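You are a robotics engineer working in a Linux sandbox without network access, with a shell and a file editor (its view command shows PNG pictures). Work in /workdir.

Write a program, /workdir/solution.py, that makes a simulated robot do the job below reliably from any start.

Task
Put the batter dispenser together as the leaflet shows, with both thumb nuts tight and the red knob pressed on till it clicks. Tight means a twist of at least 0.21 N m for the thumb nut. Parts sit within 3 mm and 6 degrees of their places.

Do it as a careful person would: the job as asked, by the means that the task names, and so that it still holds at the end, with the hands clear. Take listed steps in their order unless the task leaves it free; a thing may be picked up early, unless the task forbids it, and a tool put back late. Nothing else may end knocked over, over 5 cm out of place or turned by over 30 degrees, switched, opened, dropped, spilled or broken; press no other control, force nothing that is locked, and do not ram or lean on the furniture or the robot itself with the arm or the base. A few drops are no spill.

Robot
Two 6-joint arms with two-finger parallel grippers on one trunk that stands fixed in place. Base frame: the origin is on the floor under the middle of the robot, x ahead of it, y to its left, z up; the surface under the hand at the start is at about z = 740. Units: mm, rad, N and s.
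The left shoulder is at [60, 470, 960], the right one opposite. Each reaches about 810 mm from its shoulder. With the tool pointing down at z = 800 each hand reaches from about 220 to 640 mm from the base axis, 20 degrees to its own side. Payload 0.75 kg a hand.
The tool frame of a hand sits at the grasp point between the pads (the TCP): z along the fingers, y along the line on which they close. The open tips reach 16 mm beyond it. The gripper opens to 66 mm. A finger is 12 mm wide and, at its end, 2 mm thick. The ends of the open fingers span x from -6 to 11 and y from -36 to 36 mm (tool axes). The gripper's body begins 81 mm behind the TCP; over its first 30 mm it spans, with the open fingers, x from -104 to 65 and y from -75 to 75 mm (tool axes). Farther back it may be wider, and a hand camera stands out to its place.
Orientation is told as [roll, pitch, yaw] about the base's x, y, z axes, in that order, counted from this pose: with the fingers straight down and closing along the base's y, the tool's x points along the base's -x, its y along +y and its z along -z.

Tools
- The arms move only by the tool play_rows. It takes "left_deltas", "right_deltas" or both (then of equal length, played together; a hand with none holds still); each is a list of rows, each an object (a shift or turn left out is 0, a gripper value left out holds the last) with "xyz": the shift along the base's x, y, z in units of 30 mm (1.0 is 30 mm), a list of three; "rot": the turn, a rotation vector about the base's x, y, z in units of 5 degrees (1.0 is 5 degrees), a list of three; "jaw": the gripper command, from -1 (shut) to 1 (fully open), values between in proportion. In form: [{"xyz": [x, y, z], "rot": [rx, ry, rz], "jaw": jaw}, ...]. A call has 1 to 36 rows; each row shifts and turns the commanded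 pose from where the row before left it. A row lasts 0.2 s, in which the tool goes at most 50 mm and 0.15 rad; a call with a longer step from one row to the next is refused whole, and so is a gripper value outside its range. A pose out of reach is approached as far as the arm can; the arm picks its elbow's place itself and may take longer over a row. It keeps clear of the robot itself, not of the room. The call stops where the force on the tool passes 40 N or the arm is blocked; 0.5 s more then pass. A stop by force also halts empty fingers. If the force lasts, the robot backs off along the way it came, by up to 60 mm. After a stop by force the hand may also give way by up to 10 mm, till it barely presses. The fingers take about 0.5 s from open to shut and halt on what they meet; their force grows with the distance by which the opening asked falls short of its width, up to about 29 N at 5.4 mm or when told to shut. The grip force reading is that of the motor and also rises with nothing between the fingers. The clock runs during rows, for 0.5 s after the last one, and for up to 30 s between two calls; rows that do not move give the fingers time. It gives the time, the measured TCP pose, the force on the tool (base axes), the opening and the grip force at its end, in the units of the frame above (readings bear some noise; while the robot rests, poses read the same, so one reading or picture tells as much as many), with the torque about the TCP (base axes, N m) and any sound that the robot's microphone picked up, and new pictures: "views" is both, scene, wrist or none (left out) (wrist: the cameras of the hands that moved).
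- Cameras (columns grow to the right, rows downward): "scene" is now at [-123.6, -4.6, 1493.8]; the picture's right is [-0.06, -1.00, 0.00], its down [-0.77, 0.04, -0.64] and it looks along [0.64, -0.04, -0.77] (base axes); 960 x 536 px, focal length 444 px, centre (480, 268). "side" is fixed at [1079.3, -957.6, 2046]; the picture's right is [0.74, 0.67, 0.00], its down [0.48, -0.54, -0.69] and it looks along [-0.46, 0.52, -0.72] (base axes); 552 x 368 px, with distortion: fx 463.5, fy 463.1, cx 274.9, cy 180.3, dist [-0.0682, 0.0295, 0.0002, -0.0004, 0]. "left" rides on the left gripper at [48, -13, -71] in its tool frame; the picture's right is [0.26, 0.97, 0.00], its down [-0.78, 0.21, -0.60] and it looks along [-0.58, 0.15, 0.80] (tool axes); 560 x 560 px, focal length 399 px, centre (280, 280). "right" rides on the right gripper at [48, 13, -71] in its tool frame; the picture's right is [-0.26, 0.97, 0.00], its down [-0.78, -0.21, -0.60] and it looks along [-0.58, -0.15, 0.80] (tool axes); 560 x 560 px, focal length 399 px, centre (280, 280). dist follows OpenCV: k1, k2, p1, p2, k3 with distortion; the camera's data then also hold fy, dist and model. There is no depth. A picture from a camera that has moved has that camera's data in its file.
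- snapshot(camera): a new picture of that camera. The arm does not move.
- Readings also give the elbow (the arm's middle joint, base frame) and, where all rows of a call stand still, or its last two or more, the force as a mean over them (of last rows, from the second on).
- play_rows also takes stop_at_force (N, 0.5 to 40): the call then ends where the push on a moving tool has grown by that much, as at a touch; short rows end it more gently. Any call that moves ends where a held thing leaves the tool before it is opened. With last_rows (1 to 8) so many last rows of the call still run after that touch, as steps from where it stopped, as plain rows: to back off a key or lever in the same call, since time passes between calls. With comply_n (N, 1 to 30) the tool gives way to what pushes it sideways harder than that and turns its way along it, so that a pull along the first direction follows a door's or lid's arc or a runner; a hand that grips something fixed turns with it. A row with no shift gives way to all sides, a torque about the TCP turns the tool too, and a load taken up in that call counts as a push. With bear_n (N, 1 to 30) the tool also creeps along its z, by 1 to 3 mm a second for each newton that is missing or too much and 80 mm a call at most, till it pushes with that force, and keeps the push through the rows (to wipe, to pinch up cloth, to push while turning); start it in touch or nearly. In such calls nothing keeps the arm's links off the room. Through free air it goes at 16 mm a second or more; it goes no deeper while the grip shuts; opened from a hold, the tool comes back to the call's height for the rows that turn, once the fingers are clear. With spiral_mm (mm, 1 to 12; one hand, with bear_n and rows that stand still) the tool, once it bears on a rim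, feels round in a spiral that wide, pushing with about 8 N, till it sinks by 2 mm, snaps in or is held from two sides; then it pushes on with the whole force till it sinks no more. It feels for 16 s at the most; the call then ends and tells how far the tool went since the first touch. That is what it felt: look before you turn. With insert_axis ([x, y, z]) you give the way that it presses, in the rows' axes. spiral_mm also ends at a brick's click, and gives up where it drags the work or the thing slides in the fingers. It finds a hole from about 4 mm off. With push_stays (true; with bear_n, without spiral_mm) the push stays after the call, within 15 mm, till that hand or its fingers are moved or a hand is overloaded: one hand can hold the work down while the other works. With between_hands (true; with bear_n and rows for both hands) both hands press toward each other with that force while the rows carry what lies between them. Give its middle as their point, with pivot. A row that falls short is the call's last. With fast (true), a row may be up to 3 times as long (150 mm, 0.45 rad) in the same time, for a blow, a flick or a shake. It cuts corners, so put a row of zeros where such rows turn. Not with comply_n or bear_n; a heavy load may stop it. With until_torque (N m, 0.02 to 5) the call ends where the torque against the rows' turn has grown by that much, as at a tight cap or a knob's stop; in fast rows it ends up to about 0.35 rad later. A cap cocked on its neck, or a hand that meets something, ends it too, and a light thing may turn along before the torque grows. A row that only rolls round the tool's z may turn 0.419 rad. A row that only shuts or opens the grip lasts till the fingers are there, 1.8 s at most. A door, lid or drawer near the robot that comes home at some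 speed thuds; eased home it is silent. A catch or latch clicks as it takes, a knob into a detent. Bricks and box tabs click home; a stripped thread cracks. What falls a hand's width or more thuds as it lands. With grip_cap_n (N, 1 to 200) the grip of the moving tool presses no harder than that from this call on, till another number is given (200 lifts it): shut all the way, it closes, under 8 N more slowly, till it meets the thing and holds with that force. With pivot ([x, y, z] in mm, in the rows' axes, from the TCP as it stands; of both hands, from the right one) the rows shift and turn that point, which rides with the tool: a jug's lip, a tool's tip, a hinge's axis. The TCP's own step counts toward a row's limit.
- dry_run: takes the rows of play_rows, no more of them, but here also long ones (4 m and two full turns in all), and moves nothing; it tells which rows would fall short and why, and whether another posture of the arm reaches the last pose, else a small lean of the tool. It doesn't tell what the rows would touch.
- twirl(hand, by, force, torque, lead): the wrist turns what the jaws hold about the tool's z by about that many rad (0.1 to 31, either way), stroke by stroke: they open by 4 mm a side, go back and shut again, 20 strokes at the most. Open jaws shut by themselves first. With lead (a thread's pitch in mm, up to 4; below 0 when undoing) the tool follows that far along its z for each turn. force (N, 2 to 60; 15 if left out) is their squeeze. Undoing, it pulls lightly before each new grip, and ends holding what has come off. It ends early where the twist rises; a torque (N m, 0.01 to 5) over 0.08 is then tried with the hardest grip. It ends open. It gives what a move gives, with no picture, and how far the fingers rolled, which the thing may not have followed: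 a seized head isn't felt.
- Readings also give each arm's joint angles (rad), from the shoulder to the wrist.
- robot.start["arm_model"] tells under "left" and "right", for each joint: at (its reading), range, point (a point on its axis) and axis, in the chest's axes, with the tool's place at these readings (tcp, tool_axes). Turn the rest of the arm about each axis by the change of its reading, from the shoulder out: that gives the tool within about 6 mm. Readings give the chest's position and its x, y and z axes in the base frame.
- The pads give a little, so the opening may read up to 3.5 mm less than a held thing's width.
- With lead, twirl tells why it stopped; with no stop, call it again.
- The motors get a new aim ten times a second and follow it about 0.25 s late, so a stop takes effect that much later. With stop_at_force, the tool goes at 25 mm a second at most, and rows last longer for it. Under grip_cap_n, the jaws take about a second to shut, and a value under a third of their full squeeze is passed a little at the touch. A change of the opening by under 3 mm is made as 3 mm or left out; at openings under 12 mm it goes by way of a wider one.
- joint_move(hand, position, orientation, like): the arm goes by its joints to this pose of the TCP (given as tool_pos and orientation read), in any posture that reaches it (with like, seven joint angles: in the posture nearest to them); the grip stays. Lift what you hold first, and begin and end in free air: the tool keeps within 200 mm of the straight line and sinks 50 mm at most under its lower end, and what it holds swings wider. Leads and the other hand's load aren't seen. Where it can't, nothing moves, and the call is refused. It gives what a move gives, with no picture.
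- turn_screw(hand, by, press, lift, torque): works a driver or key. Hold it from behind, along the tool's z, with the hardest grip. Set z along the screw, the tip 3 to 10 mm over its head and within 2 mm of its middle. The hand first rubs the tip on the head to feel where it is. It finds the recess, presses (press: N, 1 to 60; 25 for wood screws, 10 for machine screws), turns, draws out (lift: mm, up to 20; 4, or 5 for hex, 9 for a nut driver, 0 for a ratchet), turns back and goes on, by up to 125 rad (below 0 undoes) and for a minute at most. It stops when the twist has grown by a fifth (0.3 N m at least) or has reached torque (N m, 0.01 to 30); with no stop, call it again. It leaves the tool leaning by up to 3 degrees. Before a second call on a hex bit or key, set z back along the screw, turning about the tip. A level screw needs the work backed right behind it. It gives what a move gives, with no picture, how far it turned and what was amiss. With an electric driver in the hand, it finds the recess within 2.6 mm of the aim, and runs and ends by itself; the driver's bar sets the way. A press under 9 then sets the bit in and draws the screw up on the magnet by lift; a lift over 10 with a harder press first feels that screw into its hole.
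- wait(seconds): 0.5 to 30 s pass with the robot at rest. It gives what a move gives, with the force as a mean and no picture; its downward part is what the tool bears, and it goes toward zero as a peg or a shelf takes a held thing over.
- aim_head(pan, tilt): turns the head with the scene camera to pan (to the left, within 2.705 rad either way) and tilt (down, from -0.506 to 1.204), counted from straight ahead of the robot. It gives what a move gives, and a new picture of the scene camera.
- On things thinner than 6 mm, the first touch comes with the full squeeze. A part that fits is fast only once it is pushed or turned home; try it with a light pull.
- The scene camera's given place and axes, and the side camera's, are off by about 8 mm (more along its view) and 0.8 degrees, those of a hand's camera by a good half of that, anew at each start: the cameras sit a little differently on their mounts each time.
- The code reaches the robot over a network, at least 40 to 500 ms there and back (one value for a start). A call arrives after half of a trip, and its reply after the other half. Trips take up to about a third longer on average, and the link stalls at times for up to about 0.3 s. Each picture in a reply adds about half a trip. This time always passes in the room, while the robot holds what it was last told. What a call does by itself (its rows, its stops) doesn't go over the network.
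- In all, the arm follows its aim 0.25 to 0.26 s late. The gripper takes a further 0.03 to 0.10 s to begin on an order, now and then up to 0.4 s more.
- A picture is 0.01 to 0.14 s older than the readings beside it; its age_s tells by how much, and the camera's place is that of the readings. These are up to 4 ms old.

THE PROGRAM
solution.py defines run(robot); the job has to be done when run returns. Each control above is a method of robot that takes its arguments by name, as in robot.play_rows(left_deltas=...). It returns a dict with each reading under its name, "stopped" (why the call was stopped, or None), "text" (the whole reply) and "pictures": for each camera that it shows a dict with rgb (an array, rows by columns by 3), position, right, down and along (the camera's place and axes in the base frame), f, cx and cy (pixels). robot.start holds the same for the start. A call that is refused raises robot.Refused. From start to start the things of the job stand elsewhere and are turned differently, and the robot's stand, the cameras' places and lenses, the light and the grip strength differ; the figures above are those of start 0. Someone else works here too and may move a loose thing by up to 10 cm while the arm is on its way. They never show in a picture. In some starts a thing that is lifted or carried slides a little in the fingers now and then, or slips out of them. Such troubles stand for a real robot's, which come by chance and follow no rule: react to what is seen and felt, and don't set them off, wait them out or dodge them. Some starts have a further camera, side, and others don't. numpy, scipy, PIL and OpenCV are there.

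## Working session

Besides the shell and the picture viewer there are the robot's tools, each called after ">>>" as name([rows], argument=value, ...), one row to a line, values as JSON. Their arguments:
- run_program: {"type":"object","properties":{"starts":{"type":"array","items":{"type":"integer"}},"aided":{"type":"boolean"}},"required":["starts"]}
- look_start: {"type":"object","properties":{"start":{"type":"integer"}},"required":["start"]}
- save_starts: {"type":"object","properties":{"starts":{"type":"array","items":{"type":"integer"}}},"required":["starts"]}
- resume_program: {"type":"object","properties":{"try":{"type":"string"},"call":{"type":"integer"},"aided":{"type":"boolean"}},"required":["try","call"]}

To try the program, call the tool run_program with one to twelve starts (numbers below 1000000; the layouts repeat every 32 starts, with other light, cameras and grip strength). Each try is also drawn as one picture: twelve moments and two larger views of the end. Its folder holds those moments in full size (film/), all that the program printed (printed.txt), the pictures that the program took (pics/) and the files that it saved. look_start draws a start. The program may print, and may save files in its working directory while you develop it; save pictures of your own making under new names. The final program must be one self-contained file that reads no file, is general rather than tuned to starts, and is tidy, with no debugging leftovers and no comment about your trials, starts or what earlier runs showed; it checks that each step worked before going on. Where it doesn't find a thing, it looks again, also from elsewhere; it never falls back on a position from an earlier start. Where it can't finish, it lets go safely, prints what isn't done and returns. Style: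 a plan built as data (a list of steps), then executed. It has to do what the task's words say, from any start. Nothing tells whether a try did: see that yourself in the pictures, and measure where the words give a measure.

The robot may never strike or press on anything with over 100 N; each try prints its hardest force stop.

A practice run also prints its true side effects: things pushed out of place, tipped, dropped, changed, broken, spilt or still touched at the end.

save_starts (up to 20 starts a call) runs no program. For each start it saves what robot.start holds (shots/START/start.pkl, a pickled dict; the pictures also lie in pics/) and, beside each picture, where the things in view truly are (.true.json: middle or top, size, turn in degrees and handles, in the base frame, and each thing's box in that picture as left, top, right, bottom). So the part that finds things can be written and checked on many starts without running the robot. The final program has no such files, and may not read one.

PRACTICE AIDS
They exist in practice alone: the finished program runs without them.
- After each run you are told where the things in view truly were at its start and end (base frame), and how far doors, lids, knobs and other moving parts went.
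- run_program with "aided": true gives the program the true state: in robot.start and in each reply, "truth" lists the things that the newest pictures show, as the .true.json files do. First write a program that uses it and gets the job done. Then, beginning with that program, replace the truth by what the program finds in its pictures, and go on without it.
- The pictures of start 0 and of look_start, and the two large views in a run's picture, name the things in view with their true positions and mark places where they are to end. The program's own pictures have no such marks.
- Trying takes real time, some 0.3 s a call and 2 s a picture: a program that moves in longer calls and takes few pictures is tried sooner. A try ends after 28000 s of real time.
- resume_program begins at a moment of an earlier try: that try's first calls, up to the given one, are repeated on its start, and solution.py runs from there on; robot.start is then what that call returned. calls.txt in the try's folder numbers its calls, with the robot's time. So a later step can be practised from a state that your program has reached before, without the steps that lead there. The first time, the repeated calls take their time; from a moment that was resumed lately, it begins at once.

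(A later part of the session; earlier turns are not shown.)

```bash
cd /workdir; cat src/30_view.py src/32_fit.py src/35_calib.py
```

```text
# ---------------------------------------------------------------- pictures

FINGER = np.array([(-1, 0.3, 16), (8.5, 0.3, 16), (-1, 2, 16), (8.5, 2, 16),
                   (-15, 3, -55), (31, 3, -55), (-12, 25, -55), (27, 25, -55)])


def finger_mask(project, opening, size):
    """The pixels that the hand leaves free; `project` takes points in the tool's frame."""
    hand = np.zeros(size, np.uint8)
    for side in (-1, 1):
        corners = (FINGER + [0, opening / 2, 0]) * [1, side, 1]
        cv2.fillConvexPoly(hand, cv2.convexHull(project(corners).astype(np.int32)), 1)
    hand[int(420 + 2 * opening):] = 1
    return cv2.dilate(hand, np.ones((13, 13), np.uint8)) == 0


def pick_pixels(image, pixels, *planes):
    """The image's values at the nearest pixels that it has."""
    x, y = (np.clip(pixels[..., i] + 0.5, 0, image.shape[-1 - i] - 1).astype(int) for i in (0, 1))
    return image[(*planes, y, x)]


class View:
    """A hand camera's picture, with the joint angles of both arms when it was taken."""

    def __init__(self, reply, arm):
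        picture = reply["pictures"][arm.name]
        self.arm, self.rgb, self.f = arm, picture["rgb"], picture["f"]
        self.centre = np.array([picture["cx"], picture["cy"]]) - 0.5
        axes = np.c_[picture["right"], picture["down"], picture["along"]]
        self.joints = {a: a.links.read(reply) for a in (arm, arm.other)}
        self.openings = {a: reply[a.name + "_gripper_width"] for a in (arm, arm.other)}
        camera = frame(picture["position"], Rotation.from_matrix(axes).as_matrix())
        self.mount = inverse(arm.links.pose(self.joints[arm])) @ camera
        self.spots = self.distances = None
        self.locate()

    def locate(self):
        """Works out the camera's pose and what the arms hide, by their present calibration."""
        other = self.arm.other
        self.tools = {arm: arm.place(q) for arm, q in self.joints.items()}
        self.other_arm = arm_balls(other, self.joints[other], self.openings[other])
        self.move(np.zeros(6))
        self.free = finger_mask(lambda points: self.project(carry(self.tools[self.arm], points)),
                                self.openings[self.arm], self.rgb.shape[:2])

    def move(self, shift):
        self.shift, self.camera = shift, nudge(self.arm.camera(self.joints[self.arm], self.mount), shift)
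        self.eye = self.camera[:3, 3]

    def anchor(self, arm):
        """The frame in which a thing's pose is told: the room's, or that of the tool that holds it."""
        return np.eye(4) if arm is None else self.tools[arm]

    @property
    def soft(self):
        return cv2.GaussianBlur(self.rgb.astype(np.float32), (0, 0), 0.7)

    def slope(self, points, normals):
        """How far each point's image moves along its normal for each mm that the point moves."""
        Q = (points - self.eye) @ self.camera[:3, :3]
        return self.f / Q[:, 2:] * np.c_[normals, -(normals * Q[:, :2]).sum(1) / Q[:, 2]] @ self.camera[:3, :3].T

    def project(self, points):
        Q = (points - self.eye) @ self.camera[:3, :3]
        return self.f * Q[..., :2] / np.maximum(Q[..., 2:], 1e-3) + self.centre

    def rays(self, pixels):
        flat = (np.asarray(pixels, float) - self.centre) / self.f
        return unit(np.concatenate([flat, np.ones_like(flat[..., :1])], -1)) @ self.camera[:3, :3].T

    def shows(self, pixels, margin=3):
        size = np.array(self.free.shape[::-1])
        return ((pixels > margin) & (pixels < size - 1 - margin)).all(-1) & pick_pixels(self.free, pixels)

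    def sees(self, points, others, margin=3):
        """Which of the points are in the picture, with neither the shapes `others` nor an arm before them."""
        seen = self.shows(self.project(points), margin) & (norm(points - self.eye, axis=1) > 20)
        seen[seen] = ~hidden(points[seen], self.eye, others, self.other_arm)
        return seen

    @cached_property
    def colours(self):
        """For each colour, how far (pixels) it is to the nearest patch of it."""
        red, green, blue = np.moveaxis(self.soft + 8, 2, 0)
        dim = red < 0.6 * np.percentile(red[self.free], 75)
        patches = {"red": red > 1.55 * np.maximum(green, blue), "teal": np.minimum(green, blue) > 1.1 * red,
                   "dark": dim & (red < 1.5 * blue) & (green < 1.25 * red)}
        patches = {name: ndimage.binary_erosion(patch & self.free) for name, patch in patches.items()}
        return {name: np.minimum(cv2.distanceTransform((~patch).astype(np.uint8), cv2.DIST_L2, 3), 255).astype(np.uint8)
                for name, patch in patches.items()}

    def features(self):
        """Pixels and descriptions of the picture's distinct spots."""
        if self.spots is None:
            mask = ndimage.binary_erosion(self.free, iterations=8).astype(np.uint8)
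            sift = cv2.SIFT_create(900, contrastThreshold=0.012)
            keys, marks = sift.detectAndCompute(cv2.cvtColor(self.rgb, cv2.COLOR_RGB2GRAY), mask)
            marks = np.sqrt(marks / marks.sum(1, keepdims=True)) if keys else None
            self.spots = np.array([key.pt for key in keys]).reshape(-1, 2) - 0.25, marks
        return self.spots

    def edge_distance(self, pixels, normals):
        """How far (pixels) it is to the nearest edge that runs the same way."""
        if self.distances is None:
            tone = np.log(cv2.GaussianBlur(self.soft, (0, 0), 0.9) + 25)
            dx, dy = (cv2.Sobel(tone, cv2.CV_32F, *order) / 8 for order in [(1, 0), (0, 1)])
            channel = (dx * dx + dy * dy).argmax(2)[..., None]
            dx, dy = (np.take_along_axis(d, channel, 2)[..., 0] for d in (dx, dy))
            least = max(0.009, 2.5 * np.median(np.hypot(dx, dy)[self.free]))
            edges = cv2.Canny((1e4 * dx).astype(np.int16), (1e4 * dy).astype(np.int16),
                              1e4 * least, 1.6e4 * least, L2gradient=True) > 0
            way = np.arctan2(dy, dx) * 8 / np.pi
            self.distances = np.zeros((8,) + edges.shape, np.uint8)
            for k in range(8):
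                like = edges & self.free & (abs((way - k + 4) % 8 - 4) < 1)
                far = cv2.distanceTransform((~like).astype(np.uint8), cv2.DIST_L2, 3)
                self.distances[k] = np.minimum(4 * far, 255)
        k = np.round(np.arctan2(normals[..., 1], normals[..., 0]) * 8 / np.pi).astype(int) % 8
        return pick_pixels(self.distances, pixels, k) / np.float32(4)

    def edges_across(self, pixels, normals, reach):
        """Offsets and strengths (0 to 1) of the edges met within `reach` along each normal."""
        steps = np.arange(-reach - 1.5, reach + 1.51, 0.5)
        line = pixels[:, None] + steps[:, None] * normals[:, None]
        along, soft = (normals[:, ::-1] * [-1, 1])[:, None], self.soft
        tones = sum(cv2.remap(soft, (line + a * along).astype(np.float32), None, cv2.INTER_CUBIC,
                              borderMode=cv2.BORDER_REPLICATE) for a in (-1.5, 0, 1.5)) / 3
        slope = np.sqrt(((tones[:, 2:] - tones[:, :-2]) ** 2).mean(2))
        left, middle, right = slope[:, :-2], slope[:, 1:-1], slope[:, 2:]
        contrast = middle / (tones[:, 2:-2].mean(2) + 25)
        peak = (middle > left) & (middle >= right) & (contrast > 0.012)
        offset = steps[2:-2] + 0.25 * (left - right) / np.minimum(left - 2 * middle + right, -1e-9)
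        return np.where(peak, offset, 0), np.where(peak, contrast / (contrast + 0.05), 0)


# ---------------------------------------------------------------- fitting shapes to pictures

VIEW_SPREAD = np.array([1.2, 1.2, 1.2, 0.25, 0.25, 0.25])


class Guess:
    """A shape's pose, in the room or in the hand of `arm`, to be bettered from pictures.

    It is held toward its first value by `spread`: mm along, and degrees about,
    the room's or the hand's axes, turning about the shape's point `pivot`.
    """

    def __init__(self, shape, pose, spread, pivot=None, arm=None):
        self.shape, self.pose, self.first, self.arm = shape, pose, pose, arm
        self.spread = self.doubt = np.array(spread, float)
        self.pivot = frame(shape.middle if pivot is None else pivot)
        self.score = self.seen = 0

    def nudged(self, pose, x):
        """The pose after the nudge(s) x."""
        centred = pose @ self.pivot
        turned = Rotation.from_rotvec(np.radians(x[..., 3:])).as_matrix() @ centred[:3, :3]
        return frame(centred[:3, 3] + x[..., :3], turned) @ inverse(self.pivot)

    @property
    def moved(self):
        return gap(self.pose @ self.pivot, self.first @ self.pivot)

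    @property
    def merit(self):
        """The outline that the pictures bear out, less that which they belie."""
        return (self.score - 0.35) * self.seen


class Sight:
    """The part of a guess's outline that one view would show, in about `count` points at most.

    `others` are the (shape, pose) of things in the room that may stand in the way.
    """

    def __init__(self, view, guess, count, others=()):
        self.view, self.anchor = view, view.anchor(guess.arm)
        world = self.anchor @ guess.pose
        points, ways = guess.shape.outline(carry(inverse(world), view.eye), guess.shape.length / count)
        seen = view.sees(carry(world, points), others)
        self.points, self.ways = points[seen], ways[seen]

    def pixels(self, poses):
        """Where the outline falls in the picture, and its normals there."""
        world = self.anchor @ poses
        at = self.view.project(carry(world, self.points))
        along = unit(self.view.project(carry(world, self.points + 0.1 * self.ways)) - at)
        return at, along[..., ::-1] * [-1, 1]

    def matches(self, poses, slack):
        """For each pose, how many outline points have a like edge within `slack` pixels."""
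        return np.exp(-0.5 * (self.view.edge_distance(*self.pixels(poses)) / slack) ** 2).sum(-1)


def passes(points, eyes, centres, radii):
    """Which of the lines from the points to their eyes pass through any of the balls."""
    way, to = (eyes - points)[:, None], centres - points[:, None]
    share = np.clip((to * way).sum(2) / (way * way).sum(2), 0, 1)
    return (norm(to - share[..., None] * way, axis=2) < radii).any(1)


def hidden(points, eye, shapes, balls):
    """Which points are hidden from the eye(s) by the placed shapes or by the balls."""
    eyes = np.broadcast_to(eye, points.shape)
    hit = passes(points, eyes, *balls)
    for shape, pose in shapes:
        near = passes(points, eyes, carry(pose, shape.middle), shape.radius) & ~hit
        if near.any():
            hit[near] = shape.hides(carry(inverse(pose), points[near]), carry(inverse(pose), eyes[near]))
    return hit


def others_than(guess, guesses, view, others):
    return list(others) + [(g.shape, view.anchor(g.arm) @ g.pose) for g in guesses if g is not guess]


def polish(guesses, views, others=(), focus=None, reaches=(6, 4, 3, 2, 2)):
    """Draws the guesses' outlines onto the nearby edges, to a fraction of a pixel.

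    With `focus`, the edges near these points count most, and every view but the
    first may shift a little, so that the guesses come out right against each other.
    """
    loose = [] if focus is None else views[1:]
    spread = np.concatenate([guess.spread for guess in guesses] + [VIEW_SPREAD] * len(loose))
    for reach in reaches:
        rows, offsets, strengths, weights = [], [], [], []
        for (i, guess), view in product(enumerate(guesses), views):
            sight = Sight(view, guess, 400 if focus is None else 1000, others_than(guess, guesses, view, others))
            if len(sight.points) == 0:
                continue
            at, normals = sight.pixels(guess.pose)
            world = sight.anchor @ guess.pose
            there, axes = carry(world, sight.points), sight.anchor[:3, :3]
            slope, J = view.slope(there, normals), np.zeros((len(at), len(spread)))
            lever = np.radians(there - (world @ guess.pivot)[:3, 3])
            J[:, 6 * i:6 * i + 6] = np.c_[slope @ axes, np.cross(lever, slope) @ axes]
            if view in loose:
                k = 6 * (len(guesses) + loose.index(view))
                J[:, k:k + 6] = -np.c_[slope, np.cross(np.radians(there - view.eye), slope)]
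            offset, strength = view.edges_across(at, normals, reach)
            apart = 0 * at[:, 0] if focus is None else norm(there[:, None] - focus, axis=2).min(1)
            rows.append(J)
            offsets.append(offset)
            strengths.append(strength)
            weights.append(0.15 / (1 + (apart / 50) ** 2))
        if not rows:
            return
        J, offset, strength, x = np.vstack(rows), np.vstack(offsets), np.vstack(strengths), 0 * spread
        strayed = np.concatenate([guess.moved for guess in guesses] + [view.shift for view in loose])
        for scale in np.geomspace(0.5 * reach, max(0.2 * reach, 0.6), 6):
            share = strength * np.exp(-0.5 * ((offset - (J @ x)[:, None]) / scale) ** 2)
            total = share.sum(1) + 1e-9
            weight = np.concatenate(weights) * total / (total + 0.25) * np.minimum(1, 1.5 * share.max(1))
            weight /= max(scale, 1) ** 2
            H = J.T @ (weight[:, None] * J) + np.diag(spread ** -2)
            x = np.linalg.solve(H, J.T @ (weight * (share * offset).sum(1) / total) - strayed / spread ** 2)
        x, doubts = x.reshape(-1, 6), np.sqrt(np.diag(np.linalg.inv(H))).reshape(-1, 6)
        for guess, step, doubt in zip(guesses, x, doubts):
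            guess.pose, guess.doubt = guess.nudged(guess.pose, step), doubt
        for view, step in zip(loose, x[len(guesses):]):
            view.move(view.shift + step)


def judge(guess, views, others=()):
    """Scores a guess by the share of its visible outline that the pictures bear out."""
    sights = [Sight(view, guess, 400, others) for view in views]
    guess.seen = sum(len(sight.points) for sight in sights)
    guess.score = sum(sight.matches(guess.pose, 1.5) for sight in sights) / (guess.seen + 10)
    return guess.score


def fit(guess, views, others=()):
    """Finds the pose that fits the pictures best: by a narrowing random search, then polished."""
    rng, best, plain = np.random.default_rng(0), np.zeros((1, 6)), copy(guess)
    for width, slack in [(1, 6), (0.5, 4), (0.3, 3), (0.15, 2), (0.08, 1.5)]:
        sights = [Sight(view, guess, 90, others) for view in views]
        x = np.vstack([best, best[rng.integers(len(best), size=700)] + width * guess.spread * rng.normal(size=(700, 6))])
        poses = guess.nudged(guess.first, x)
        score = sum(s.matches(poses, slack) for s in sights) / (sum(len(s.points) for s in sights) + 1)
        order = np.argsort(0.004 * ((x / guess.spread) ** 2).sum(1) - score)
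        best, guess.pose = x[order[:10]], poses[order[0]]
    for start in (guess, plain):
        polish([start], views, others)
        judge(start, views, others)
    if plain.merit >= guess.merit:
        vars(guess).update(vars(plain))
    return guess


def scan(shape, rests, spots, views, others, slack):
    """How well the shape fits, to within `slack` mm, in each of its `rests` (rows) at each of the spots (columns)."""
    hits, seen = np.zeros((2, len(rests), len(spots)))
    middles = spots + np.mean(carry(rests, shape.middle), 0)
    tiles = np.unique(spots[:, :2] // 110, axis=0, return_inverse=True)[1].ravel()
    clear = np.array([view.sees(middles, others) for view in views])
    sizes = np.array([view.f / norm(middles - view.eye, axis=1) for view in views]) * clear
    clear &= sizes >= np.sort(sizes, 0)[-6:][0]
    if shape.colour:
        tinted = np.array([pick_pixels(view.colours[shape.colour], view.project(middles)) for view in views]) < 9 * sizes
        clear &= (tinted & clear).sum(0) > 0.6 * clear.sum(0)
    for view, visible, size in zip(views, clear, sizes):
        for tile, (k, rest) in product(np.unique(tiles[visible]), enumerate(rests)):
            here = visible & (tiles == tile)
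            pose = frame(spots[here].mean(0)) @ rest
            points, ways = shape.outline(carry(inverse(pose), view.eye), shape.length / 70)
            along = view.project(carry(pose, points + 0.1 * ways)) - view.project(carry(pose, points))
            at = view.project(spots[here][:, None] + carry(rest, points))
            shown, far = view.shows(at), view.edge_distance(at, along[:, ::-1] * [-1, 1]) / size[here][:, None]
            hits[k, here] += (shown * np.exp(-0.5 * (far / slack) ** 2)).sum(1)
            seen[k, here] += shown.sum(1)
    return hits / (seen + 15)


def sweep(shape, pose, shifts, views):
    """Of the shifts of a large shape from `pose`, the one that fits the pictures best, as a pose."""
    points, ways = shape.outline(carry(inverse(pose), [0, 0, 3000]), 14)
    hits, seen = np.zeros((2, len(shifts)))
    for view in views:
        at = view.project(shifts[:, None] + carry(pose, points))
        along = view.project(shifts[:, None] + carry(pose, points + 0.1 * ways)) - at
        shown = view.shows(at)
        hits += (shown * np.exp(-0.5 * (view.edge_distance(at, along[..., ::-1] * [-1, 1]) / 4) ** 2)).sum(1)
        seen += shown.sum(1)
    return frame(shifts[(hits / (seen + 15)).argmax()]) @ pose


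def best_views(views, guess, others, count):
    """The few views that show the most of a guess, and the largest."""
    sizes = [len(Sight(view, guess, 60, others).points) / norm(view.eye - guess.pose[:3, 3]) ** 1.5 for view in views]
    return [views[i] for i in np.argsort(sizes)[::-1][:count] if sizes[i] > 0]
# ---------------------------------------------------------------- calibration

def shared_spots(a, b):
    """Rays, each in its camera's axes, to up to 60 spots that two views share."""
    (u, marks_a), (v, marks_b) = a.features(), b.features()
    if min(len(u), len(v)) < 12:
        return np.zeros((0, 6))
    distance = np.sqrt(np.maximum(2 - 2 * marks_a @ marks_b.T, 0))
    best, second = np.partition(distance, 1)[:, :2].T
    match = distance.argmin(1)
    keep = (best < 0.8 * second) & (distance.argmin(0)[match] == np.arange(len(u)))
    u, v, base = u[keep], v[match[keep]], a.eye - b.eye
    keep = abs(np.cross(a.rays(u), b.rays(v)) @ base) < 0.2 * norm(base) + 15
    u, v = u[keep], v[keep]
    if len(u) < 12 or norm(base) < 30:
        return np.zeros((0, 6))
    good = cv2.findEssentialMat((u - a.centre) / a.f, (v - b.centre) / b.f, np.eye(3), cv2.RANSAC, 0.999, 1 / a.f)[1]
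    if good is None or good.sum() < max(12, 0.35 * len(u)):
        return np.zeros((0, 6))
    rays = np.c_[a.rays(u) @ a.camera[:3, :3], b.rays(v) @ b.camera[:3, :3]][good[:, 0] > 0]
    return rays[np.random.default_rng(0).permutation(len(rays))[:60]]


def calibrate(views, arms):
    """Finds the arms' errors (see Arm.error) under which the two rays to each spot meet.

    Gives how uncertain each error remains, as a share of its spread beforehand.
    """
    found = [(i, j, shared_spots(views[i], views[j])) for i in range(len(views)) for j in range(i)]
    one, two = np.repeat([pair[:2] for pair in found], [len(pair[2]) for pair in found], 0).T
    rays = np.vstack([pair[2] for pair in found])
    spread = np.tile(Arm.ERROR_SPREAD, len(arms))

    def misses(x):
        for arm, error in zip(arms, x.reshape(len(arms), -1)):
            arm.error = error.copy()
        poses = np.array([view.arm.camera(view.joints[view.arm], view.mount) for view in views])
        a = (poses[one, :3, :3] @ rays[:, :3, None])[..., 0]
        b = (poses[two, :3, :3] @ rays[:, 3:, None])[..., 0]
        base = poses[one, :3, 3] - poses[two, :3, 3]
        across_a, across_b = np.cross(base, a), np.cross(base, b)
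        return views[0].f * (across_a * b).sum(1) / np.hypot(norm(across_a, axis=1), norm(across_b, axis=1))

    x = np.concatenate([arm.error for arm in arms])
    for scale in (20, 12, 8, 5, 3, 2, 1.5, 1, 0.7, 0.7, 0.7):
        miss = misses(x)
        J = np.stack([(misses(x + 1e-3 * step) - miss) / 1e-3 for step in np.eye(len(x))], 1)
        weight = 0.1 / max(1, scale) ** 2 / (1 + (miss / scale) ** 2)
        H = J.T @ (weight[:, None] * J) + np.diag(spread ** -2)
        x = x - np.linalg.solve(H, J.T @ (weight * miss) + x / spread ** 2)
    calibrate.debug = np.median(abs(misses(x))), len(rays)
    misses(x)
    for view in views:
        view.locate()
    return np.sqrt(np.diag(np.linalg.inv(H))) / spread
```

```bash
cd /workdir; cat src/40_arm.py src/50_room.py src/55_kinds.py
```

```text
# ---------------------------------------------------------------- moving an arm

class Arm:
    """One arm, moved to true poses in spite of its errors, sag and friction.

    `error` holds the joints' zero errors (degrees), the nudge of the camera on its mount
    and that of the shoulder, six values each. How far the joints trail their aim is learnt on the way, in `lag`: an
    offset of the command (6), each joint's friction (6), sag (6) and a drifting rest (6).
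    """

    ERROR_SPREAD = np.array([0.7, 0.5, 0.5, 2.3, 2.3, 2.5, 3.2, 3.2, 3.2, 0.3, 0.3, 0.3, 1, 1, 1, 0.15, 0.15, 0.01])
    OFFSET_SPREAD = np.array([3, 3, 4, 10, 10, 10.0])

    def __init__(self, bench, name):
        self.bench, self.name, self.links = bench, name, Links(bench.reply, name)
        self.error, self.stand = np.zeros(18), np.eye(4)
        self.lag = np.r_[0, 0, -8, 0, 0, 0, 3, 13, 6.5, 2, 2.5, 3, -20, -6, 0, -7, -3, -13, np.zeros(6)]
        self.doubt = np.diag(np.r_[self.OFFSET_SPREAD, 1.5, 3, 2, 1, 1, 1, [5] * 6, [2] * 6] ** 2)
        self.aim = self.q

    @property
    def other(self):
        return next(arm for arm in self.bench.arms if arm is not self)

    @property
    def q(self):
        return self.links.read(self.bench.reply)

    @property
    def tool(self):
        return self.place(self.q)

    @property
    def opening(self):
        return float(self.reading("gripper_width"))

    def reading(self, what):
        return np.array(self.bench.reply[f"{self.name}_{what}"])

    @property
    def root(self):
        return self.stand @ nudge(frame(self.links.shoulder), self.error[12:]) @ frame(-self.links.shoulder)

    @property
    def rest(self):
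        """Where the tool waits, out of the other arm's way."""
        side = np.sign(self.links.shoulder[1])
        return self.stand @ frame([290, 410 * side, 1030], pointing(-15 * side, 10))

    def place(self, q):
        """The tool's true pose at these joint readings."""
        return self.root @ self.links.pose(q + np.radians(self.error[:6]))

    def camera(self, q, mount):
        return self.place(q) @ nudge(mount, self.error[6:12])

    def joints(self, T):
        return self.links.joints(inverse(self.root) @ T) - np.radians(self.error[:6])

    def trailing(self, q, way):
        """The matrix that takes `lag` to the joints' lag (mrad) when they come to q by `way`."""
        T, elbow, wrist, fore = self.links.chain(q)
        shoulder, level, R = self.links.shoulder, about(2, q[0])[:, 1], T[:3, :3]
        axes = np.array([UP, level, level, fore[:, 2], (fore @ about(2, q[3]))[:, 1], R[:, 2]])
        levers = T[:3, 3] - np.array([shoulder, shoulder, elbow, wrist, wrist, wrist])
        back = np.linalg.inv(np.vstack([np.cross(axes, levers).T, axes.T]))
        links, sag = [unit(elbow - shoulder), fore[:, 2], R[:, 2]], np.zeros((6, 6))
        for k, (joint, link) in enumerate([(1, 0), (1, 1), (1, 2), (2, 1), (2, 2), (3, 2)]):
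            sag[joint, k] = -np.cross(axes[joint], links[link])[2]
        return np.c_[1000 * back[:, :3], back[:, 3:] @ R, np.diag(way), sag, np.eye(6)]

    def play(self, path, opening=None, pressing=False, **options):
        """Runs along a path of joint readings; tells whether it got to the end unstopped."""
        start = last = self.q
        aims, way = [self.aim], np.zeros(6)
        for q in path:
            moves = abs(q - last) > 8e-4
            way, last = np.where(moves, np.sign(q - last), way), np.where(moves, q, last)
            aims.append(np.where(moves, q + self.trailing(q, way) @ self.lag / 1000, aims[-1]))
        peak = aims[-1]
        aims += [peak, peak, peak - 0.8 * way * self.lag[6:12] / 1000]
        self.aim = aims[-1]
        if not self.send(self.links.pose(aims), opening, options):
            self.restart()
            return False
        moved = norm(self.q - start)
        self.doubt += np.diag(np.r_[[0.1 + 0.5 * moved] * 3, [0] * 15, [0.3 + 5 * moved] * 6] ** 2)
        if not pressing and way.any():
            H = self.trailing(self.q, way)[way != 0]
            gain = self.doubt @ H.T @ np.linalg.inv(H @ self.doubt @ H.T + 2 ** 2 * np.eye(len(H)))
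            self.lag += gain @ (1000 * (peak - self.q)[way != 0] - H @ self.lag)
            self.lag[6:12] = np.clip(self.lag[6:12], 0.5, 20)
            self.doubt -= gain @ H @ self.doubt
        return True

    def send(self, poses, opening, options):
        """Commands the moves from each pose to the next, a row each where that will do; tells whether all were made."""
        rows = []
        for a, b in zip(poses, poses[1:]):
            step = gap(b, a) / np.repeat([30, 5], 3)
            count = int(max(norm(step[:3]), norm(step[3:])) / 1.6) + 1
            rows += [{"xyz": list(step[:3] / count), "rot": list(step[3:] / count)} for _ in range(count)]
        if opening is not None:
            rows[0]["jaw"] = opening / 33 - 1
        for first in range(0, len(rows), 36):
            reply = self.bench.call("play_rows", **{self.name + "_deltas": rows[first:first + 36]}, **options)
            if reply["stopped"] or "out of reach" in reply["text"]:
                return False
        return True

    def restart(self):
        """After a stop the robot takes its measured pose as the command."""
        self.aim, self.lag[:6] = self.q, 0
        self.doubt[:6] = self.doubt[:, :6] = 0
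        self.doubt[:6, :6] = np.diag(self.OFFSET_SPREAD ** 2)

    def follow(self, waypoints, step=30.0, **options):
        """Runs through joint waypoints in rows of `step` mm, easing to rest at the last."""
        waypoints = np.vstack([self.q, waypoints])
        marks = np.linspace(0, len(waypoints) - 1, 12 * (len(waypoints) - 1) + 1)
        fine = np.array([np.interp(marks, np.arange(len(waypoints)), q) for q in waypoints.T]).T
        poses = self.links.pose(fine)
        turns = Rotation.from_matrix(poses[1:, :3, :3] @ np.swapaxes(poses[:-1, :3, :3], 1, 2)).magnitude()
        far = np.r_[0, np.cumsum(np.maximum(norm(np.diff(poses[:, :3, 3], axis=0), axis=1), 300 * turns))]
        left = [0.0]
        while left[-1] < far[-1]:
            left.append(left[-1] + min(step, 1.5 + left[-1]))
        path = np.array([np.interp(far[-1] - np.array(left[-2::-1] or left), far, q) for q in fine.T]).T
        return self.play(path, **options)

    def line(self, start, end):
        """Joint readings along the straight way between two tool poses."""
        way = gap(end, start)
        count = int(max(norm(way[:3]) / 15, norm(way[3:]) / 4)) + 1
        return self.joints(np.array([nudge(start, way * (i + 1) / count) for i in range(count)]))

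    def slide(self, T, step=20.0, **options):
        path = self.line(self.tool, T)
        if self.links.room(path).min() < -0.06:
            raise Trouble(f"the {self.name} arm does not reach")
        return self.follow(path, step, **options)

    def settle(self, T, within=0.6, tries=4):
        """Goes to T in free air and corrects what friction leaves."""
        for _ in range(tries):
            miss = gap(self.tool, T)
            if max(norm(miss[:2]), abs(miss[2]) / 2, norm(miss[3:])) < within:
                return
            self.slide(T)

    def grip(self, opening, force=200):
        """Opens or shuts the fingers; gives the opening that they come to."""
        rows = [{"jaw": opening / 33 - 1}] + [{}] * (2 if force == 200 else 6)
        self.bench.call("play_rows", **{self.name + "_deltas": rows}, grip_cap_n=force)
        return self.opening

    def look(self):
        self.bench.call("snapshot", camera=self.name)
        return View(self.bench.reply, self)


class Bench:
    """The robot, its latest readings and its two arms."""

    def __init__(self, robot):
        self.robot, self.reply, self.sounds = robot, dict(robot.start), []
        self.arms = [Arm(self, name) for name in HANDS]
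        for arm in self.arms:
            arm.first_view = View(self.reply, arm)

    def call(self, control, **arguments):
        try:
            reply = getattr(self.robot, control)(**arguments)
        except self.robot.Refused as refusal:
            raise Trouble(f"the robot refused: {refusal}") from refusal
        self.reply = {**self.reply, "stopped": None, **reply}
        if reply.get("heard"):
            self.sounds.append(reply["heard"])
            note("HEARD", reply["heard"])
        return self.reply
# ---------------------------------------------------------------- keeping clear of things

LEVERS = np.array([550, 550, 400, 250, 250, 120])
GUARD = 14  # the robot itself keeps its arms about this far apart
RETREATS = [(40, 0), (20, 50), (90, 0), (60, 60), (150, 0), (0, 110), (120, 100)]


def hand_balls(opening):
    """The hand as balls (x, y, z, radius) in the tool's frame."""
    finger = [(1, 1, 14.5, 1.5), (6.5, 1, 14.5, 1.5), (0.5, 2, 9, 2.5), (8, 2, 9, 2.5), (0, 3, 2, 3.5), (9.5, 3, 2, 3.5)]
    for z, radius in [(-7, 5.5), (-18, 8), (-31, 11), (-46, 14), (-65, 17)]:
        finger += [(x, radius * 0.95, z, radius) for x in (0.06 * z, 10 - 0.13 * z)]
    finger = np.array(finger, float) + [0, opening / 2, 0, 0]
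    rail = grid([-18, 18], np.linspace(-58, 58, 5), [-98], [24])
    back = grid([-52, -82], [-8, 8], [-112], [28])
    camera = grid([48], [-13, 13], [-82], [22])
    wrist = [(-50, 0, -135, 32), (0, -25, -135, 38), (0, 25, -135, 38), (0, 0, -170, 42), (0, 0, -200, 42)]
    return np.vstack([finger, finger * [1, -1, 1, 1], rail, back, camera, wrist])


def arm_balls(arm, q, opening, held=None):
    """Centres and radii of the balls that fill an arm, and the thing in its hand, at joint readings q."""
    tool, elbow, wrist, _ = arm.links.chain(q + np.radians(arm.error[:6]))
    balls = hand_balls(opening)
    if held is not None:
        balls = np.vstack([balls, np.insert(carry(held[1], held[0].corners), 3, 2, 1)])
    share = np.linspace(0, 0.85, 7)[:, None]
    fore = elbow[..., None, :] * (1 - share) + wrist[..., None, :] * share
    centres = np.concatenate([carry(tool, balls[:, :3]), fore], -2)
    return carry(arm.root, centres), np.r_[balls[:, 3], [40] * 7]


class Clutter:
    """Everything that an arm must not touch."""

    def __init__(self, points, other_arm):
        self.tree, self.other_arm = cKDTree(points), other_arm

    def gaps(self, arm, q, opening, held=None):
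        """The arm's least gaps (mm, up to 30) to the things and to the other arm, for each row of joint readings."""
        if len(q) > 200:
            return np.concatenate([self.gaps(arm, part, opening, held) for part in np.array_split(q, len(q) // 100)])
        centres, radii = arm_balls(arm, q, opening, held)
        near = np.full((2,) + centres.shape[:-1], np.inf)
        near[0] = np.minimum(self.tree.query(centres, distance_upper_bound=75)[0], centres[..., 2] - TABLE)
        if self.other_arm is not None:
            others, sizes = self.other_arm
            close = cKDTree(others).query(centres, distance_upper_bound=135)[0] < 135
            near[1, close] = (norm(centres[close][:, None] - others, axis=2) - sizes - GUARD * (sizes > 20)).min(1)
        return np.minimum(np.moveaxis((near - radii).min(-1), 0, -1), 30)

    def clearance(self, arm, q, opening, held=None):
        return self.gaps(arm, q, opening, held).min(-1)

    def route(self, arm, goal, opening, held=None):
        """Joint waypoints that take the arm to `goal`, well clear of everything; None if there are none.

        A tree of free moves is grown from either end until the two meet.
        """
        rng, roots = np.random.default_rng(0), np.array([arm.q, goal])
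        ends, at_ends = arm.place(roots), self.gaps(arm, roots, opening, held)
        anchors = np.vstack([roots, arm.joints(arm.rest)])

        def reach(a, b, widening):
            """How far the arm is free from a toward b."""
            q = np.linspace(a, b, int(norm((b - a) * LEVERS) / 10) + 3)
            away = norm(arm.place(q)[:, None, :3, 3] - ends[:, :3, 3], axis=2)
            needed = np.minimum(16, (at_ends - 1.5 + widening * away[..., None]).min(1))
            tight = (self.gaps(arm, q, opening, held) < needed).any(1)
            return q[max(tight.argmax() - 2, 0)] if tight.any() else b

        def grow(tree, toward, widening):
            chain = min(tree, key=lambda chain: norm((chain[-1] - toward) * LEVERS) + 30 * len(chain))
            end = reach(chain[-1], toward, widening)
            if end is toward or norm((end - chain[-1]) * LEVERS) > 15:
                tree.append(chain + [end])
                return tree[-1]
            return None

        trees = [[[root]] for root in roots]
        aims = [(0, goal)] + [(k, arm.joints(raised(ends[k], up) @ frame([0, 0, -back]))) for up, back in RETREATS for k in (0, 1)]
        for attempt in range(500):
            widening = 0.25 if attempt < 80 else 0.08 if attempt < 200 else 0
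            if attempt < len(aims):
                k, aim = aims[attempt]
            else:
                k, aim = attempt % 2, rng.dirichlet([0.5, 0.5, 0.4]) @ anchors + rng.normal([0, -0.2, 0.1, 0, 0, 0], 0.25)
                aim = np.clip(aim, Links.LOW + 0.05, Links.HIGH - 0.05)
            one = arm.links.room(aim) > -0.04 and grow(trees[k], aim, widening)
            two = one and grow(trees[1 - k], one[-1], widening)
            if two and two[-1] is one[-1]:
                way = (one + two[-2::-1])[::1 - 2 * k]
                kept = [0]
                while kept[-1] < len(way) - 1:
                    kept.append(next(j for j in range(len(way) - 1, kept[-1], -1)
                                     if j == kept[-1] + 1 or reach(way[kept[-1]], way[j], widening) is way[j]))
                return [way[i] for i in kept[1:]]
        return None

# ---------------------------------------------------------------- the parts, and how they are held

PAD = np.array([4.0, 0.0, 8.0])
ROUND = np.arange(0, 360, 15)
LEANS = np.r_[np.arange(-40, 81, 10), np.arange(90, 301, 15)]


def holds(points, headings=ROUND, leans=LEANS, short=0.0):
    """Tool poses, in a part's frame, whose pads' middle is at one of its points, or `short` of it."""
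    points = [(0, 0, point) if np.isscalar(point) else point for point in points]
    return np.array([frame(point, pointing(heading, lean)) @ frame(-PAD - short * UP)
                     for point in points for heading in headings for lean in leans])


def rests(shape, ways):
    """Poses of a shape that lies on a level top, its middle over the origin.

    Each way is a roll about its x axis, and the step and the span of its headings.
    """
    turns = np.array([spin(heading) @ turn([roll, 0, 0]) for roll, step, span in ways for heading in range(0, span, step)])
    places = -turns @ shape.middle
    places[:, 2] = -(turns[:, 2] @ shape.skin.T).min(1)
    return frame(places, turns)


class Kind:
    """A sort of part: its shape, how it may be held, and the turns that leave it looking the same.

    `grips` are the good ones, those with the very fingertips, and those across its corners. It mostly lies
    in the `usual` ways (see rests), after a fall also in the `fallen` ones, and is set down in the `stable` ones.
    Between the pads it may sit askew by about `rock` degrees about the tool's x and z.
    """

    def __init__(self, shape, width, grips, usual, fallen, stable, turns=ROUND, flips=False, force=200, spare=14, rock=(1, 1)):
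        self.shape, self.width, self.force, self.rock, self.opening = shape, width, force, rock, min(66, width + spare)
        self.usual, self.fallen = rests(shape, usual), rests(shape, usual + fallen)
        self.stable = [rests(shape, [way]) for way in stable]
        self.turns = frame(R=spin(np.array(turns, float)))
        if flips:
            self.turns = np.vstack([self.turns, self.turns @ frame(2 * shape.middle, about(0, np.pi))])
        every, balls = np.vstack(grips), hand_balls(self.opening)
        free = (cKDTree(shape.skin).query(carry(every, balls[:, :3]))[0] - balls[:, 3]).min(1) > 1.5
        self.grips, self.costs = every[free], np.repeat([0, 1.5, 4][:len(grips)], [len(some) for some in grips])[free]


RIM = np.vstack([holds([spin(a) @ [54.2, 0, 96]], [a - 90, a + 90], LEANS[:13])
                 for a in np.outer([1, -1], np.arange(36, 145, 18)).flat])
ALONG_BAR = holds([(x, 0, 9) for x in (-40, -20, 0, 20, 40)], [0, 180])
ASKEW = np.vstack([frame(4 * UP, turn([roll, 0, 0])) @ raised(ALONG_BAR, -4) for roll in (-16, 16)])
UPRIGHT, UPENDED, LEANING, ON_SIDE, LAID = (0, 1, 1), (180, 1, 1), (22, 45, 360), (90, 15, 360), (90, 45, 360)
KINDS = {
    "base": Kind(BASE, 22, [holds([(SPAN, 0, 28)], [0], [0])], [(0, 4, 180)], [], [], [0, 180]),
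    "funnel": Kind(FUNNEL, 3, [RIM], [(0, 8, 180)], [(180, 8, 180), (57, 10, 360)], [(0, 45, 180), (180, 45, 180)],
                   [0, 180], spare=22, rock=(2.6, 2.6)),
    "bar": Kind(BAR, 26, [ALONG_BAR, raised(ALONG_BAR, 3), ASKEW], [(0, 4, 180), (28, 4, 360)], [(90, 4, 180)],
                [(0, 30, 180)], [0, 180], flips=True, spare=11, rock=(3.5, 1)),
    "post": Kind(POST, 12, [holds([75, 95, 115], ROUND[::6]), holds([75, 95], ROUND[::6], short=6)],
                 [(0, 30, 90)], [(90, 5, 360)], [LAID, (0, 45, 90)], ROUND[::6], rock=(0.6, 0.6)),
    "rod": Kind(ROD, 8, [holds([108, 122])], [UPRIGHT], [(87, 6, 360)], [(87, 45, 360)]),
    "cup": Kind(CUP, 52, [holds([16])], [UPRIGHT, (12, 45, 360)], [UPENDED, ON_SIDE], [UPRIGHT, LAID], force=14),
    "knob": Kind(KNOB, 30, [holds([12]), holds([12], short=4)],
                 [UPRIGHT, LEANING, UPENDED, ON_SIDE], [(150, 45, 360)], [UPRIGHT, LAID]),
    "ring": Kind(RING, 27, [holds([12]), holds([10], short=4)],
                 [UPRIGHT, LEANING, (90, 15, 180)], [], [UPRIGHT, LAID], flips=True),
    "nut": Kind(NUT, 27, [holds([12]), holds([12], short=4)],
                [UPRIGHT, (36, 30, 360), UPENDED, ON_SIDE], [(158, 45, 360)], [UPRIGHT, LAID]),
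    "spring": Kind(SPRING, 15, [holds([20]), holds([17], short=5)],
                   [UPRIGHT, (90, 15, 180)], [(72, 20, 360)], [UPRIGHT, LAID], flips=True, force=14),
}
KIT = [["base"], ["funnel", "bar"], ["post", "post", "rod", "cup"], ["knob", "ring", "nut", "nut"], ["spring"]]


def loose_guess(shape, pose, shift, tilt, rise):
    """A guess for a thing lying about: good to `shift` mm, `rise` mm in height, and turns that move its ends by `tilt` mm."""
    offsets = (shape.corners - shape.middle) @ pose[:3, :3].T
    levers = np.sqrt((offsets ** 2).sum(1, keepdims=True) - offsets ** 2).max(0)
    return Guess(shape, pose, np.r_[shift, shift, rise, np.degrees(tilt / np.maximum(levers, 18))])


class Thing:
    """One part, and where it is: at `pose` in the room, at `pose` in the hand of `arm`, or not known.

    It was taken with `grip`, or found lying in `views`, or is mounted on its `host`.
    """

    def __init__(self, name):
        self.name, self.kind, self.shape = name, KINDS[name], KINDS[name].shape
        self.pose = self.arm = self.grip = self.host = self.last_seen = None
        self.views, self.score = [], 0

    @property
    def world(self):
        return self.pose if self.arm is None else self.arm.tool @ self.pose

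    @property
    def centre(self):
        return carry(self.world, self.kind.shape.middle)

    def guess(self, scale=1.0):
        """A guess at its pose that allows for `scale` times the usual straying."""
        if self.arm is not None:
            return self.held_guess(scale)
        if self.name == "base":
            return Guess(self.shape, self.pose, [scale, scale, 0.7, 0.15, 0.15, 0.4 * scale], (0, 0, 0))
        if self.name == "rod" and self.host:
            return Guess(self.shape, self.pose, [scale, scale, 0.8, scale, scale, 0.1], (0, 0, 12))
        return loose_guess(self.shape, self.pose, 2 * scale, scale, 1.5 if self.views or self.host else 1.5 * scale)

    def held_guess(self, scale):
        """It can slide and swivel between the pads, but these keep it centred and square."""
        (roll, twist), gripped = np.multiply(self.kind.rock, scale ** 0.5), self.pose @ self.grip
        spread = [scale, 0.7 * twist, scale, roll, 1.2 + 1.2 * scale, twist]
        guess = Guess(self.shape, self.pose, spread, carry(inverse(self.pose), PAD), self.arm)
        squaring = np.degrees(np.cross(gripped[:3, 1], [0, 1, 0]))
        guess.first = guess.nudged(self.pose, np.r_[0, -carry(gripped, PAD)[1], 0, squaring])
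        return guess

    def lose(self):
        self.last_seen, self.pose, self.arm, self.host, self.views = self.centre, None, None, None, []
```

```bash
cd /workdir; cat src/60_cell.py src/65_eyes.py
```

```text
# ---------------------------------------------------------------- the two arms at the workplace

def note(*words):
    pass


class Cell:
    """The arms, the things and the moves that are planned among them."""

    def __init__(self, robot):
        self.bench = Bench(robot)
        self.arms, self.things = self.bench.arms, []
        self.fixtures, self.backdrop, self.doubted = unseen_points(), [], False

    def held(self, arm):
        return next((thing for thing in self.things if thing.arm is arm), None)

    def load(self, arm):
        thing = self.held(arm)
        return thing and (thing.shape, thing.pose)

    def put(self, thing, pose):
        """Gives a thing a new pose; what is mounted on it goes along."""
        for rider in self.things:
            if rider.host is thing:
                self.put(rider, pose @ inverse(thing.pose) @ rider.pose)
        thing.pose = pose

    def scenery(self, without=()):
        """Shapes and poses of the things whose places are known."""
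        return [(t.shape, t.world) for t in self.things if t.pose is not None and t not in without]

    def screens(self, *without):
        """What may stand between a camera and the things left out."""
        return self.scenery(without) + self.backdrop

    def clutter(self, arm=None, without=(), more=()):
        """What is in an arm's way; with no arm named, the other one counts as parked."""
        platform = grid(np.arange(0, 190, 12), np.arange(-420, 420, 12), [835])
        shapes = self.scenery([*without, *(thing for thing in self.things if thing.arm)]) + list(more)
        points = [self.fixtures, carry(self.arms[0].stand, platform)] + [carry(pose, s.skin) for s, pose in shapes]
        balls = arm and arm_balls(arm.other, arm.other.q, arm.other.opening, self.load(arm.other))
        return Clutter(np.vstack(points), balls)

    def way_to(self, arm, T, opening=None):
        goal = arm.joints(T)
        if arm.links.room(goal) < -0.04:
            return None
        return self.clutter(arm).route(arm, goal, max(arm.opening, opening or 0), self.load(arm))

    def travel(self, arm, T, opening=None, alone=False):
        """Takes the tool to T by a free way; unless it is to move `alone`, the other arm makes room if it has to."""
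        way = self.way_to(arm, T, opening)
        if way is None and not alone:
            self.park(arm.other)
            way = self.way_to(arm, T, opening)
        if way is None:
            raise Trouble(f"the {arm.name} arm has no free way")
        for stop in way:
            if not arm.follow([stop], opening=opening):
                note("STOPPED", arm.name, self.bench.reply["stopped"])
                raise Trouble(f"the {arm.name} arm was stopped on its way")

    def park(self, arm):
        """Takes an arm to its resting place, if it can get there."""
        if norm(gap(arm.tool, arm.rest)[:3]) > 30:
            with suppress(Trouble):
                self.travel(arm, arm.rest, alone=True)

    def make_way(self, arm, T):
        """Parks the other arm if the straight way to T passes close by it."""
        if self.clutter(arm).gaps(arm, arm.line(arm.tool, T), arm.opening + 12)[:, 1].min() < 10:
            self.park(arm.other)

    def strain(self, arm, poses, opening, clutter, rise, back=45):
        """How awkward each tool pose is to work at; infinite where it cannot be done.

        The tool must also be free `rise` above the pose and `back` behind it.
        """
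        flat, which = np.unique(poses.reshape(-1, 16).round(3) + 0, axis=0, return_inverse=True)
        T = flat.reshape(-1, 4, 4)
        stages = [T, raised(T, rise / 2), raised(T, rise), T @ frame([0, 0, -back / 2]), T @ frame([0, 0, -back])]
        q = arm.joints(np.stack(stages, 1))
        room, cost = arm.links.room(q).min(1), np.full(len(T), np.inf)
        ok = (room > 0.02) & (T[:, 2, 2] < 0.2)
        if ok.any():
            clear = clutter.clearance(arm, q[ok], opening).min(1)
            lean = np.degrees(np.arccos(np.clip(-T[ok, 2, 2], -1, 1)))
            backward = np.degrees(np.arcsin(np.clip(T[ok, 2, 0], 0, 1)))
            cost[ok] = (np.where(clear > -1, 6 / np.maximum(clear, 1) + 3 * np.maximum(1 - clear, 0), np.inf)
                        + (lean / 45) ** 2 + backward / 30 + 8 * np.maximum(0.25 - room[ok], 0)
                        + 0.1 * q[ok, 0, 5] ** 2 + 0.3 * q[ok, 0, 3] ** 2)
        return cost[which].reshape(poses.shape[:-2])

    def vantages(self, arm, points, apart=(), nearest=130):
        """The best tool poses for seeing the points, from another side than the eyes `apart`."""
        view, centre, other = arm.first_view, points.mean(0), arm.other
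        heading, lean, far = grid(ROUND, [-20, 0, 15, 30, 45, 60], nearest * np.array([1, 1.3, 1.65, 2.1])).T
        aim = view.rays([280, 170]) @ view.tools[arm][:3, :3]
        R = pointing(heading, lean)
        T = frame(centre - far[:, None] * (R @ aim) - R @ view.mount[:3, 3], R)
        T = T[arm.links.room(arm.joints(T)) > 0.06]
        T = T[self.clutter(arm).clearance(arm, arm.joints(T), 66) > 24] if len(T) else T
        if len(T) == 0:
            return []
        eyes = carry(T, view.mount[:3, 3])
        near = points + 14 * unit(eyes[:, None] - points)
        covered = hidden(near.reshape(-1, 3), np.repeat(eyes, len(points), 0), self.scenery(),
                         arm_balls(other, other.q, other.opening)).reshape(len(T), -1)
        seen = view.shows(view.project(carry(view.tools[arm] @ inverse(T), points)), 50) & ~covered
        ways = unit(eyes - centre)
        cost = (norm(eyes - centre, axis=1) / 150 + 4 * (1 - seen.mean(1)) + 3 * (ways[:, 2] - 0.7) ** 2
                + 0.2 * norm(arm.joints(T) - arm.q, axis=1))
        for eye in apart:
            cost += 1.5 * (ways @ unit(eye - centre)) ** 2
        return [T[i] for i in np.argsort(cost)[:2] if seen[i].any()]

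    def watch(self, arm, points, apart=(), nearest=130):
        """Points an empty hand's camera at the points; gives its view in a list, empty if there is none."""
        for T in self.vantages(arm, np.atleast_2d(points), apart, nearest):
            with suppress(Trouble):
                if norm(gap(T, arm.tool)) > 7 or arm.opening < 60:
                    self.travel(arm, T, 66, alone=True)
                return [arm.look()]
        return []

    def withdraw(self, arm):
        """Draws the hand straight away from whatever it is close to."""
        clutter, T, choices = self.clutter(arm), arm.tool, []
        for up, back in grid([0, 20, 45], [0, 25, 45, 70])[1:]:
            end = raised(T, up) @ frame([0, 0, -back])
            path = arm.line(T, end)
            if arm.links.room(path).min() > -0.04:
                clear = clutter.clearance(arm, path, arm.opening, self.load(arm))
                choices.append((3 * min(clear.min(), 4) + min(clear[-1], 18) - 0.05 * (up + back), len(choices), end))
        if choices:
            arm.slide(max(choices)[2], 12)

# ---------------------------------------------------------------- finding things

# Poses of the left tool (x, y, z, heading, lean, roll), mirrored for the right, that between
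# them show the whole table and work every joint through its range.
SURVEY = [(300, 300, 965, -10, 0, 0), (240, 300, 965, -75, -30, 0), (240, 360, 965, 60, -15, 60), (300, 120, 965, 105, -30, 0),
          (240, 120, 965, 0, 40, 0), (240, 0, 965, 30, 40, 0), (300, 60, 965, -20, 10, 0), (300, 0, 965, -75, -10, 0),
          (400, 140, 965, -50, 15, 0), (540, 240, 965, -90, -15, 0), (480, 120, 965, 60, -15, 0), (540, 240, 1000, 60, -15, 0),
          (540, 360, 965, -120, 40, 0), (540, 420, 965, -120, -15, 30), (300, 360, 965, -60, 40, 0)]
AREAS = grid([310, 510], [-270, -90, 90, 270], [TABLE])


class Eyes(Cell):
    """Finds out where things are."""

    def tour(self):
        """Views of the whole table from well above it, with each hand in turn."""
        views = []
        for arm in self.arms:
            self.park(arm.other)
            side = np.sign(arm.links.shoulder[1])
            for x, y, z, heading, lean, roll in SURVEY:
                T = frame([x, side * y, z], pointing(side * heading, lean) @ spin(side * roll))
                with suppress(Trouble):
                    self.travel(arm, T, 66, alone=True)
                    views.append(arm.look())
        return views

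    def survey(self, views):
        """Calibrates the arms by the views, and finds the workplace, whose frame is used from then on."""
        doubt = calibrate(views, self.arms)
        pose = sweep(WORKPLACE, np.eye(4), grid(np.arange(-100, 160, 6), np.arange(-200, 220, 6), [0]), views)
        workplace = fit(Guess(WORKPLACE, pose, [5, 5, 3, 0.5, 0.5, 1]), views)
        note("workplace", workplace.pose[:3, 3], workplace.score, doubt.reshape(2, -1)[:, 6:9].max())
        if workplace.score < 0.5:
            raise Trouble("the workplace is not to be seen")
        for arm in self.arms:
            arm.stand = inverse(workplace.pose) @ arm.stand
        for view in views:
            view.locate()
        leaflet = sweep(LEAFLET, LEAFLET_POSE, grid([0], np.arange(-140, 120, 2), [0]), views)
        self.fixtures, self.backdrop = fixture_points(leaflet[1, 3] - 214), [(LEAFLET, leaflet)]
        note("leaflet", leaflet[1, 3])

    def table_spots(self, fallen):
        """Where a loose thing's middle may be: on the table, a board or the rack, and after a fall on the base."""
        spots = grid(np.arange(228, 670, 4), np.arange(-376, 344, 4))
        spots = spots[(spots[:, 0] < 590) | (spots[:, 1] < self.backdrop[0][1][1, 3] - 210)]
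        rack = spots[(abs(spots - RACK[:2]) < [34, 44]).all(1)]
        spots = np.vstack([np.c_[spots, ground(spots)], np.insert(rack, 2, RACK[2], 1)])
        for base in (thing for thing in self.things if thing.name == "base" and thing.pose is not None):
            on_base = (abs(carry(inverse(base.pose), spots)[:, :2]) < [94, 54]).all(1)
            spots[on_base, 2] = TABLE + 14
            spots = spots[~on_base | fallen]
        for shape, pose in self.scenery():
            spots = spots[cKDTree(carry(pose, shape.skin)).query(spots + 11 * UP, distance_upper_bound=9)[0] > 9]
        return spots

    def overlaps(self, guess):
        """Whether a guess is where a known thing is."""
        points = carry(guess.pose, guess.shape.corners)
        return any((cKDTree(carry(pose, shape.skin)).query(points)[0] < 4.5).mean() > 0.4 for shape, pose in self.scenery())

    def candidates(self, kind, views, spots, fallen):
        """Fitted guesses, each with its views, at the few spots where a kind of part seems to lie."""
        shape, rests, others = kind.shape, kind.fallen if fallen else kind.usual, self.screens()
        spots = spots[(spots[:, :2] % (8 if shape.radius > 90 else 4) == 0).all(1)]
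        if len(spots) == 0 or not views:
            return
        scores, ways = scan(shape, rests, spots, views, others, 2 + shape.radius / 50), rests[:, 2, 2].round(2)
        for way in np.unique(ways):
            best = scores[ways == way].max(0)
            for _ in range(4):
                spot = best.argmax()
                if best[spot] < max(0.35, 0.68 * scores.max()):
                    break
                best[norm(spots - spots[spot], axis=1) < 20] = 0
                rest = rests[ways == way][scores[ways == way, spot].argmax()]
                guess = loose_guess(shape, frame(spots[spot]) @ rest, 2.5, 3.5, 1.8)
                near = best_views(views, guess, others, 5)
                yield fit(guess, near, others), near
                note("   maybe", [n for n in KINDS if KINDS[n] is kind][0], scores[ways == way, spot].max(), guess.score, guess.seen, show(guess.pose @ guess.pivot))

    def find(self, things, views, spots, fallen=False):
        """Seeks the things at the spots, and gives a pose to each that the views show."""
        found = [pair for kind in dict.fromkeys(t.kind for t in things) for pair in self.candidates(kind, views, spots, fallen)]
        for guess, near in sorted(found, key=lambda pair: -pair[0].score - 0.03 * pair[0].pose[2, 2]):
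            thing = next((thing for thing in things if thing.pose is None and thing.kind.shape is guess.shape), None)
            if thing and guess.score > 0.5 and not self.overlaps(guess):
                thing.pose, thing.views, thing.score = guess.pose, near, guess.score
                note("found", thing.name, guess.score, show(guess.pose @ guess.pivot))

    def look_round(self, centre, nearest):
        """Views of a place from three sides, by whichever hands are empty."""
        views = []
        for arm in sorted(self.arms, key=lambda arm: norm(arm.rest[:3, 3] - centre)):
            if not self.held(arm) and len(views) < 3:
                self.park(arm.other)
                for _ in range(3 - len(views)):
                    views += self.watch(arm, centre, [view.eye for view in views], nearest)
        return views

    def seek(self, thing, centre, radius, nearest):
        """Looks at a place anew; tells whether the thing lies within `radius` of it."""
        views, thing.pose = self.look_round(centre, nearest), None
        spots = self.table_spots(True)
        self.find([thing], views, spots[norm((spots - centre)[:, :2], axis=1) < radius], True)
        note("sought", thing.name, centre, len(views), thing.pose is not None)
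        return thing.pose is not None

    def inspect(self, thing):
        """Tells whether a thing is also to be seen from close by where it seems to be."""
        thing.last_seen = thing.centre
        return self.seek(thing, thing.centre, 20, 120 + 1.2 * thing.kind.shape.radius)

    def locate(self, thing):
        """Seeks a lost thing, first where it was last seen and then ever farther from there."""
        if thing.pose is None:
            start = [] if thing.last_seen is None else [np.r_[thing.last_seen[:2], TABLE]]
            areas = start + sorted(AREAS, key=lambda area: sum(norm(area - place) for place in start))
            if not any(self.seek(thing, area, 150, 240) and self.inspect(thing) for area in areas):
                raise Trouble(f"the {thing.name} is nowhere to be seen")

    def take_stock(self):
        """Finds the workplace and every part on it."""
        self.things, views = [], self.tour()
        self.survey(views)
        for names in KIT:
            self.things += [Thing(name) for name in names]
            self.find(self.things[-len(names):], views, self.table_spots(False))
        for thing in self.things:
            if thing.pose is not None and thing.score < 0.72 and thing.shape.radius < 40:
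                self.inspect(thing)
        for thing in self.things:
            self.locate(thing)

    def refit(self, thing, views, scales=(1, 4, 10), good=0.35):
        """Fits a thing to the views, searching ever wider; tells whether it was seen."""
        best = None
        for scale in scales:
            guess = fit(thing.guess(scale), views, self.screens(thing))
            if best is None or guess.merit > best.merit + 0.05 * best.seen + 3:
                best, chosen = guess, scale
            if best.score > 0.85 - 0.05 * scale:
                break
        if best.score > good:
            self.put(thing, best.pose)
        note("refit", thing.name, chosen, best.moved, best.doubt, best.score, best.seen)
        return best.score > good

    def confirm(self, thing, view):
        """Makes sure from a new view that a loose thing is still where it was, and betters its pose."""
        before = thing.pose
        if not self.refit(thing, [view], (1, 3), 0.45):
            thing.lose()
            raise Trouble(f"the {thing.name} is no longer where it was")
        alone, thing.pose = thing.guess(), before
        both = fit(thing.guess(), thing.views[-3:] + [view], self.screens(thing))
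        agrees = judge(both, [view], self.screens(thing)) > judge(alone, [view], self.screens(thing)) - 0.15
        thing.pose, thing.views = (both.pose, thing.views + [view]) if agrees else (alone.pose, [view])
```

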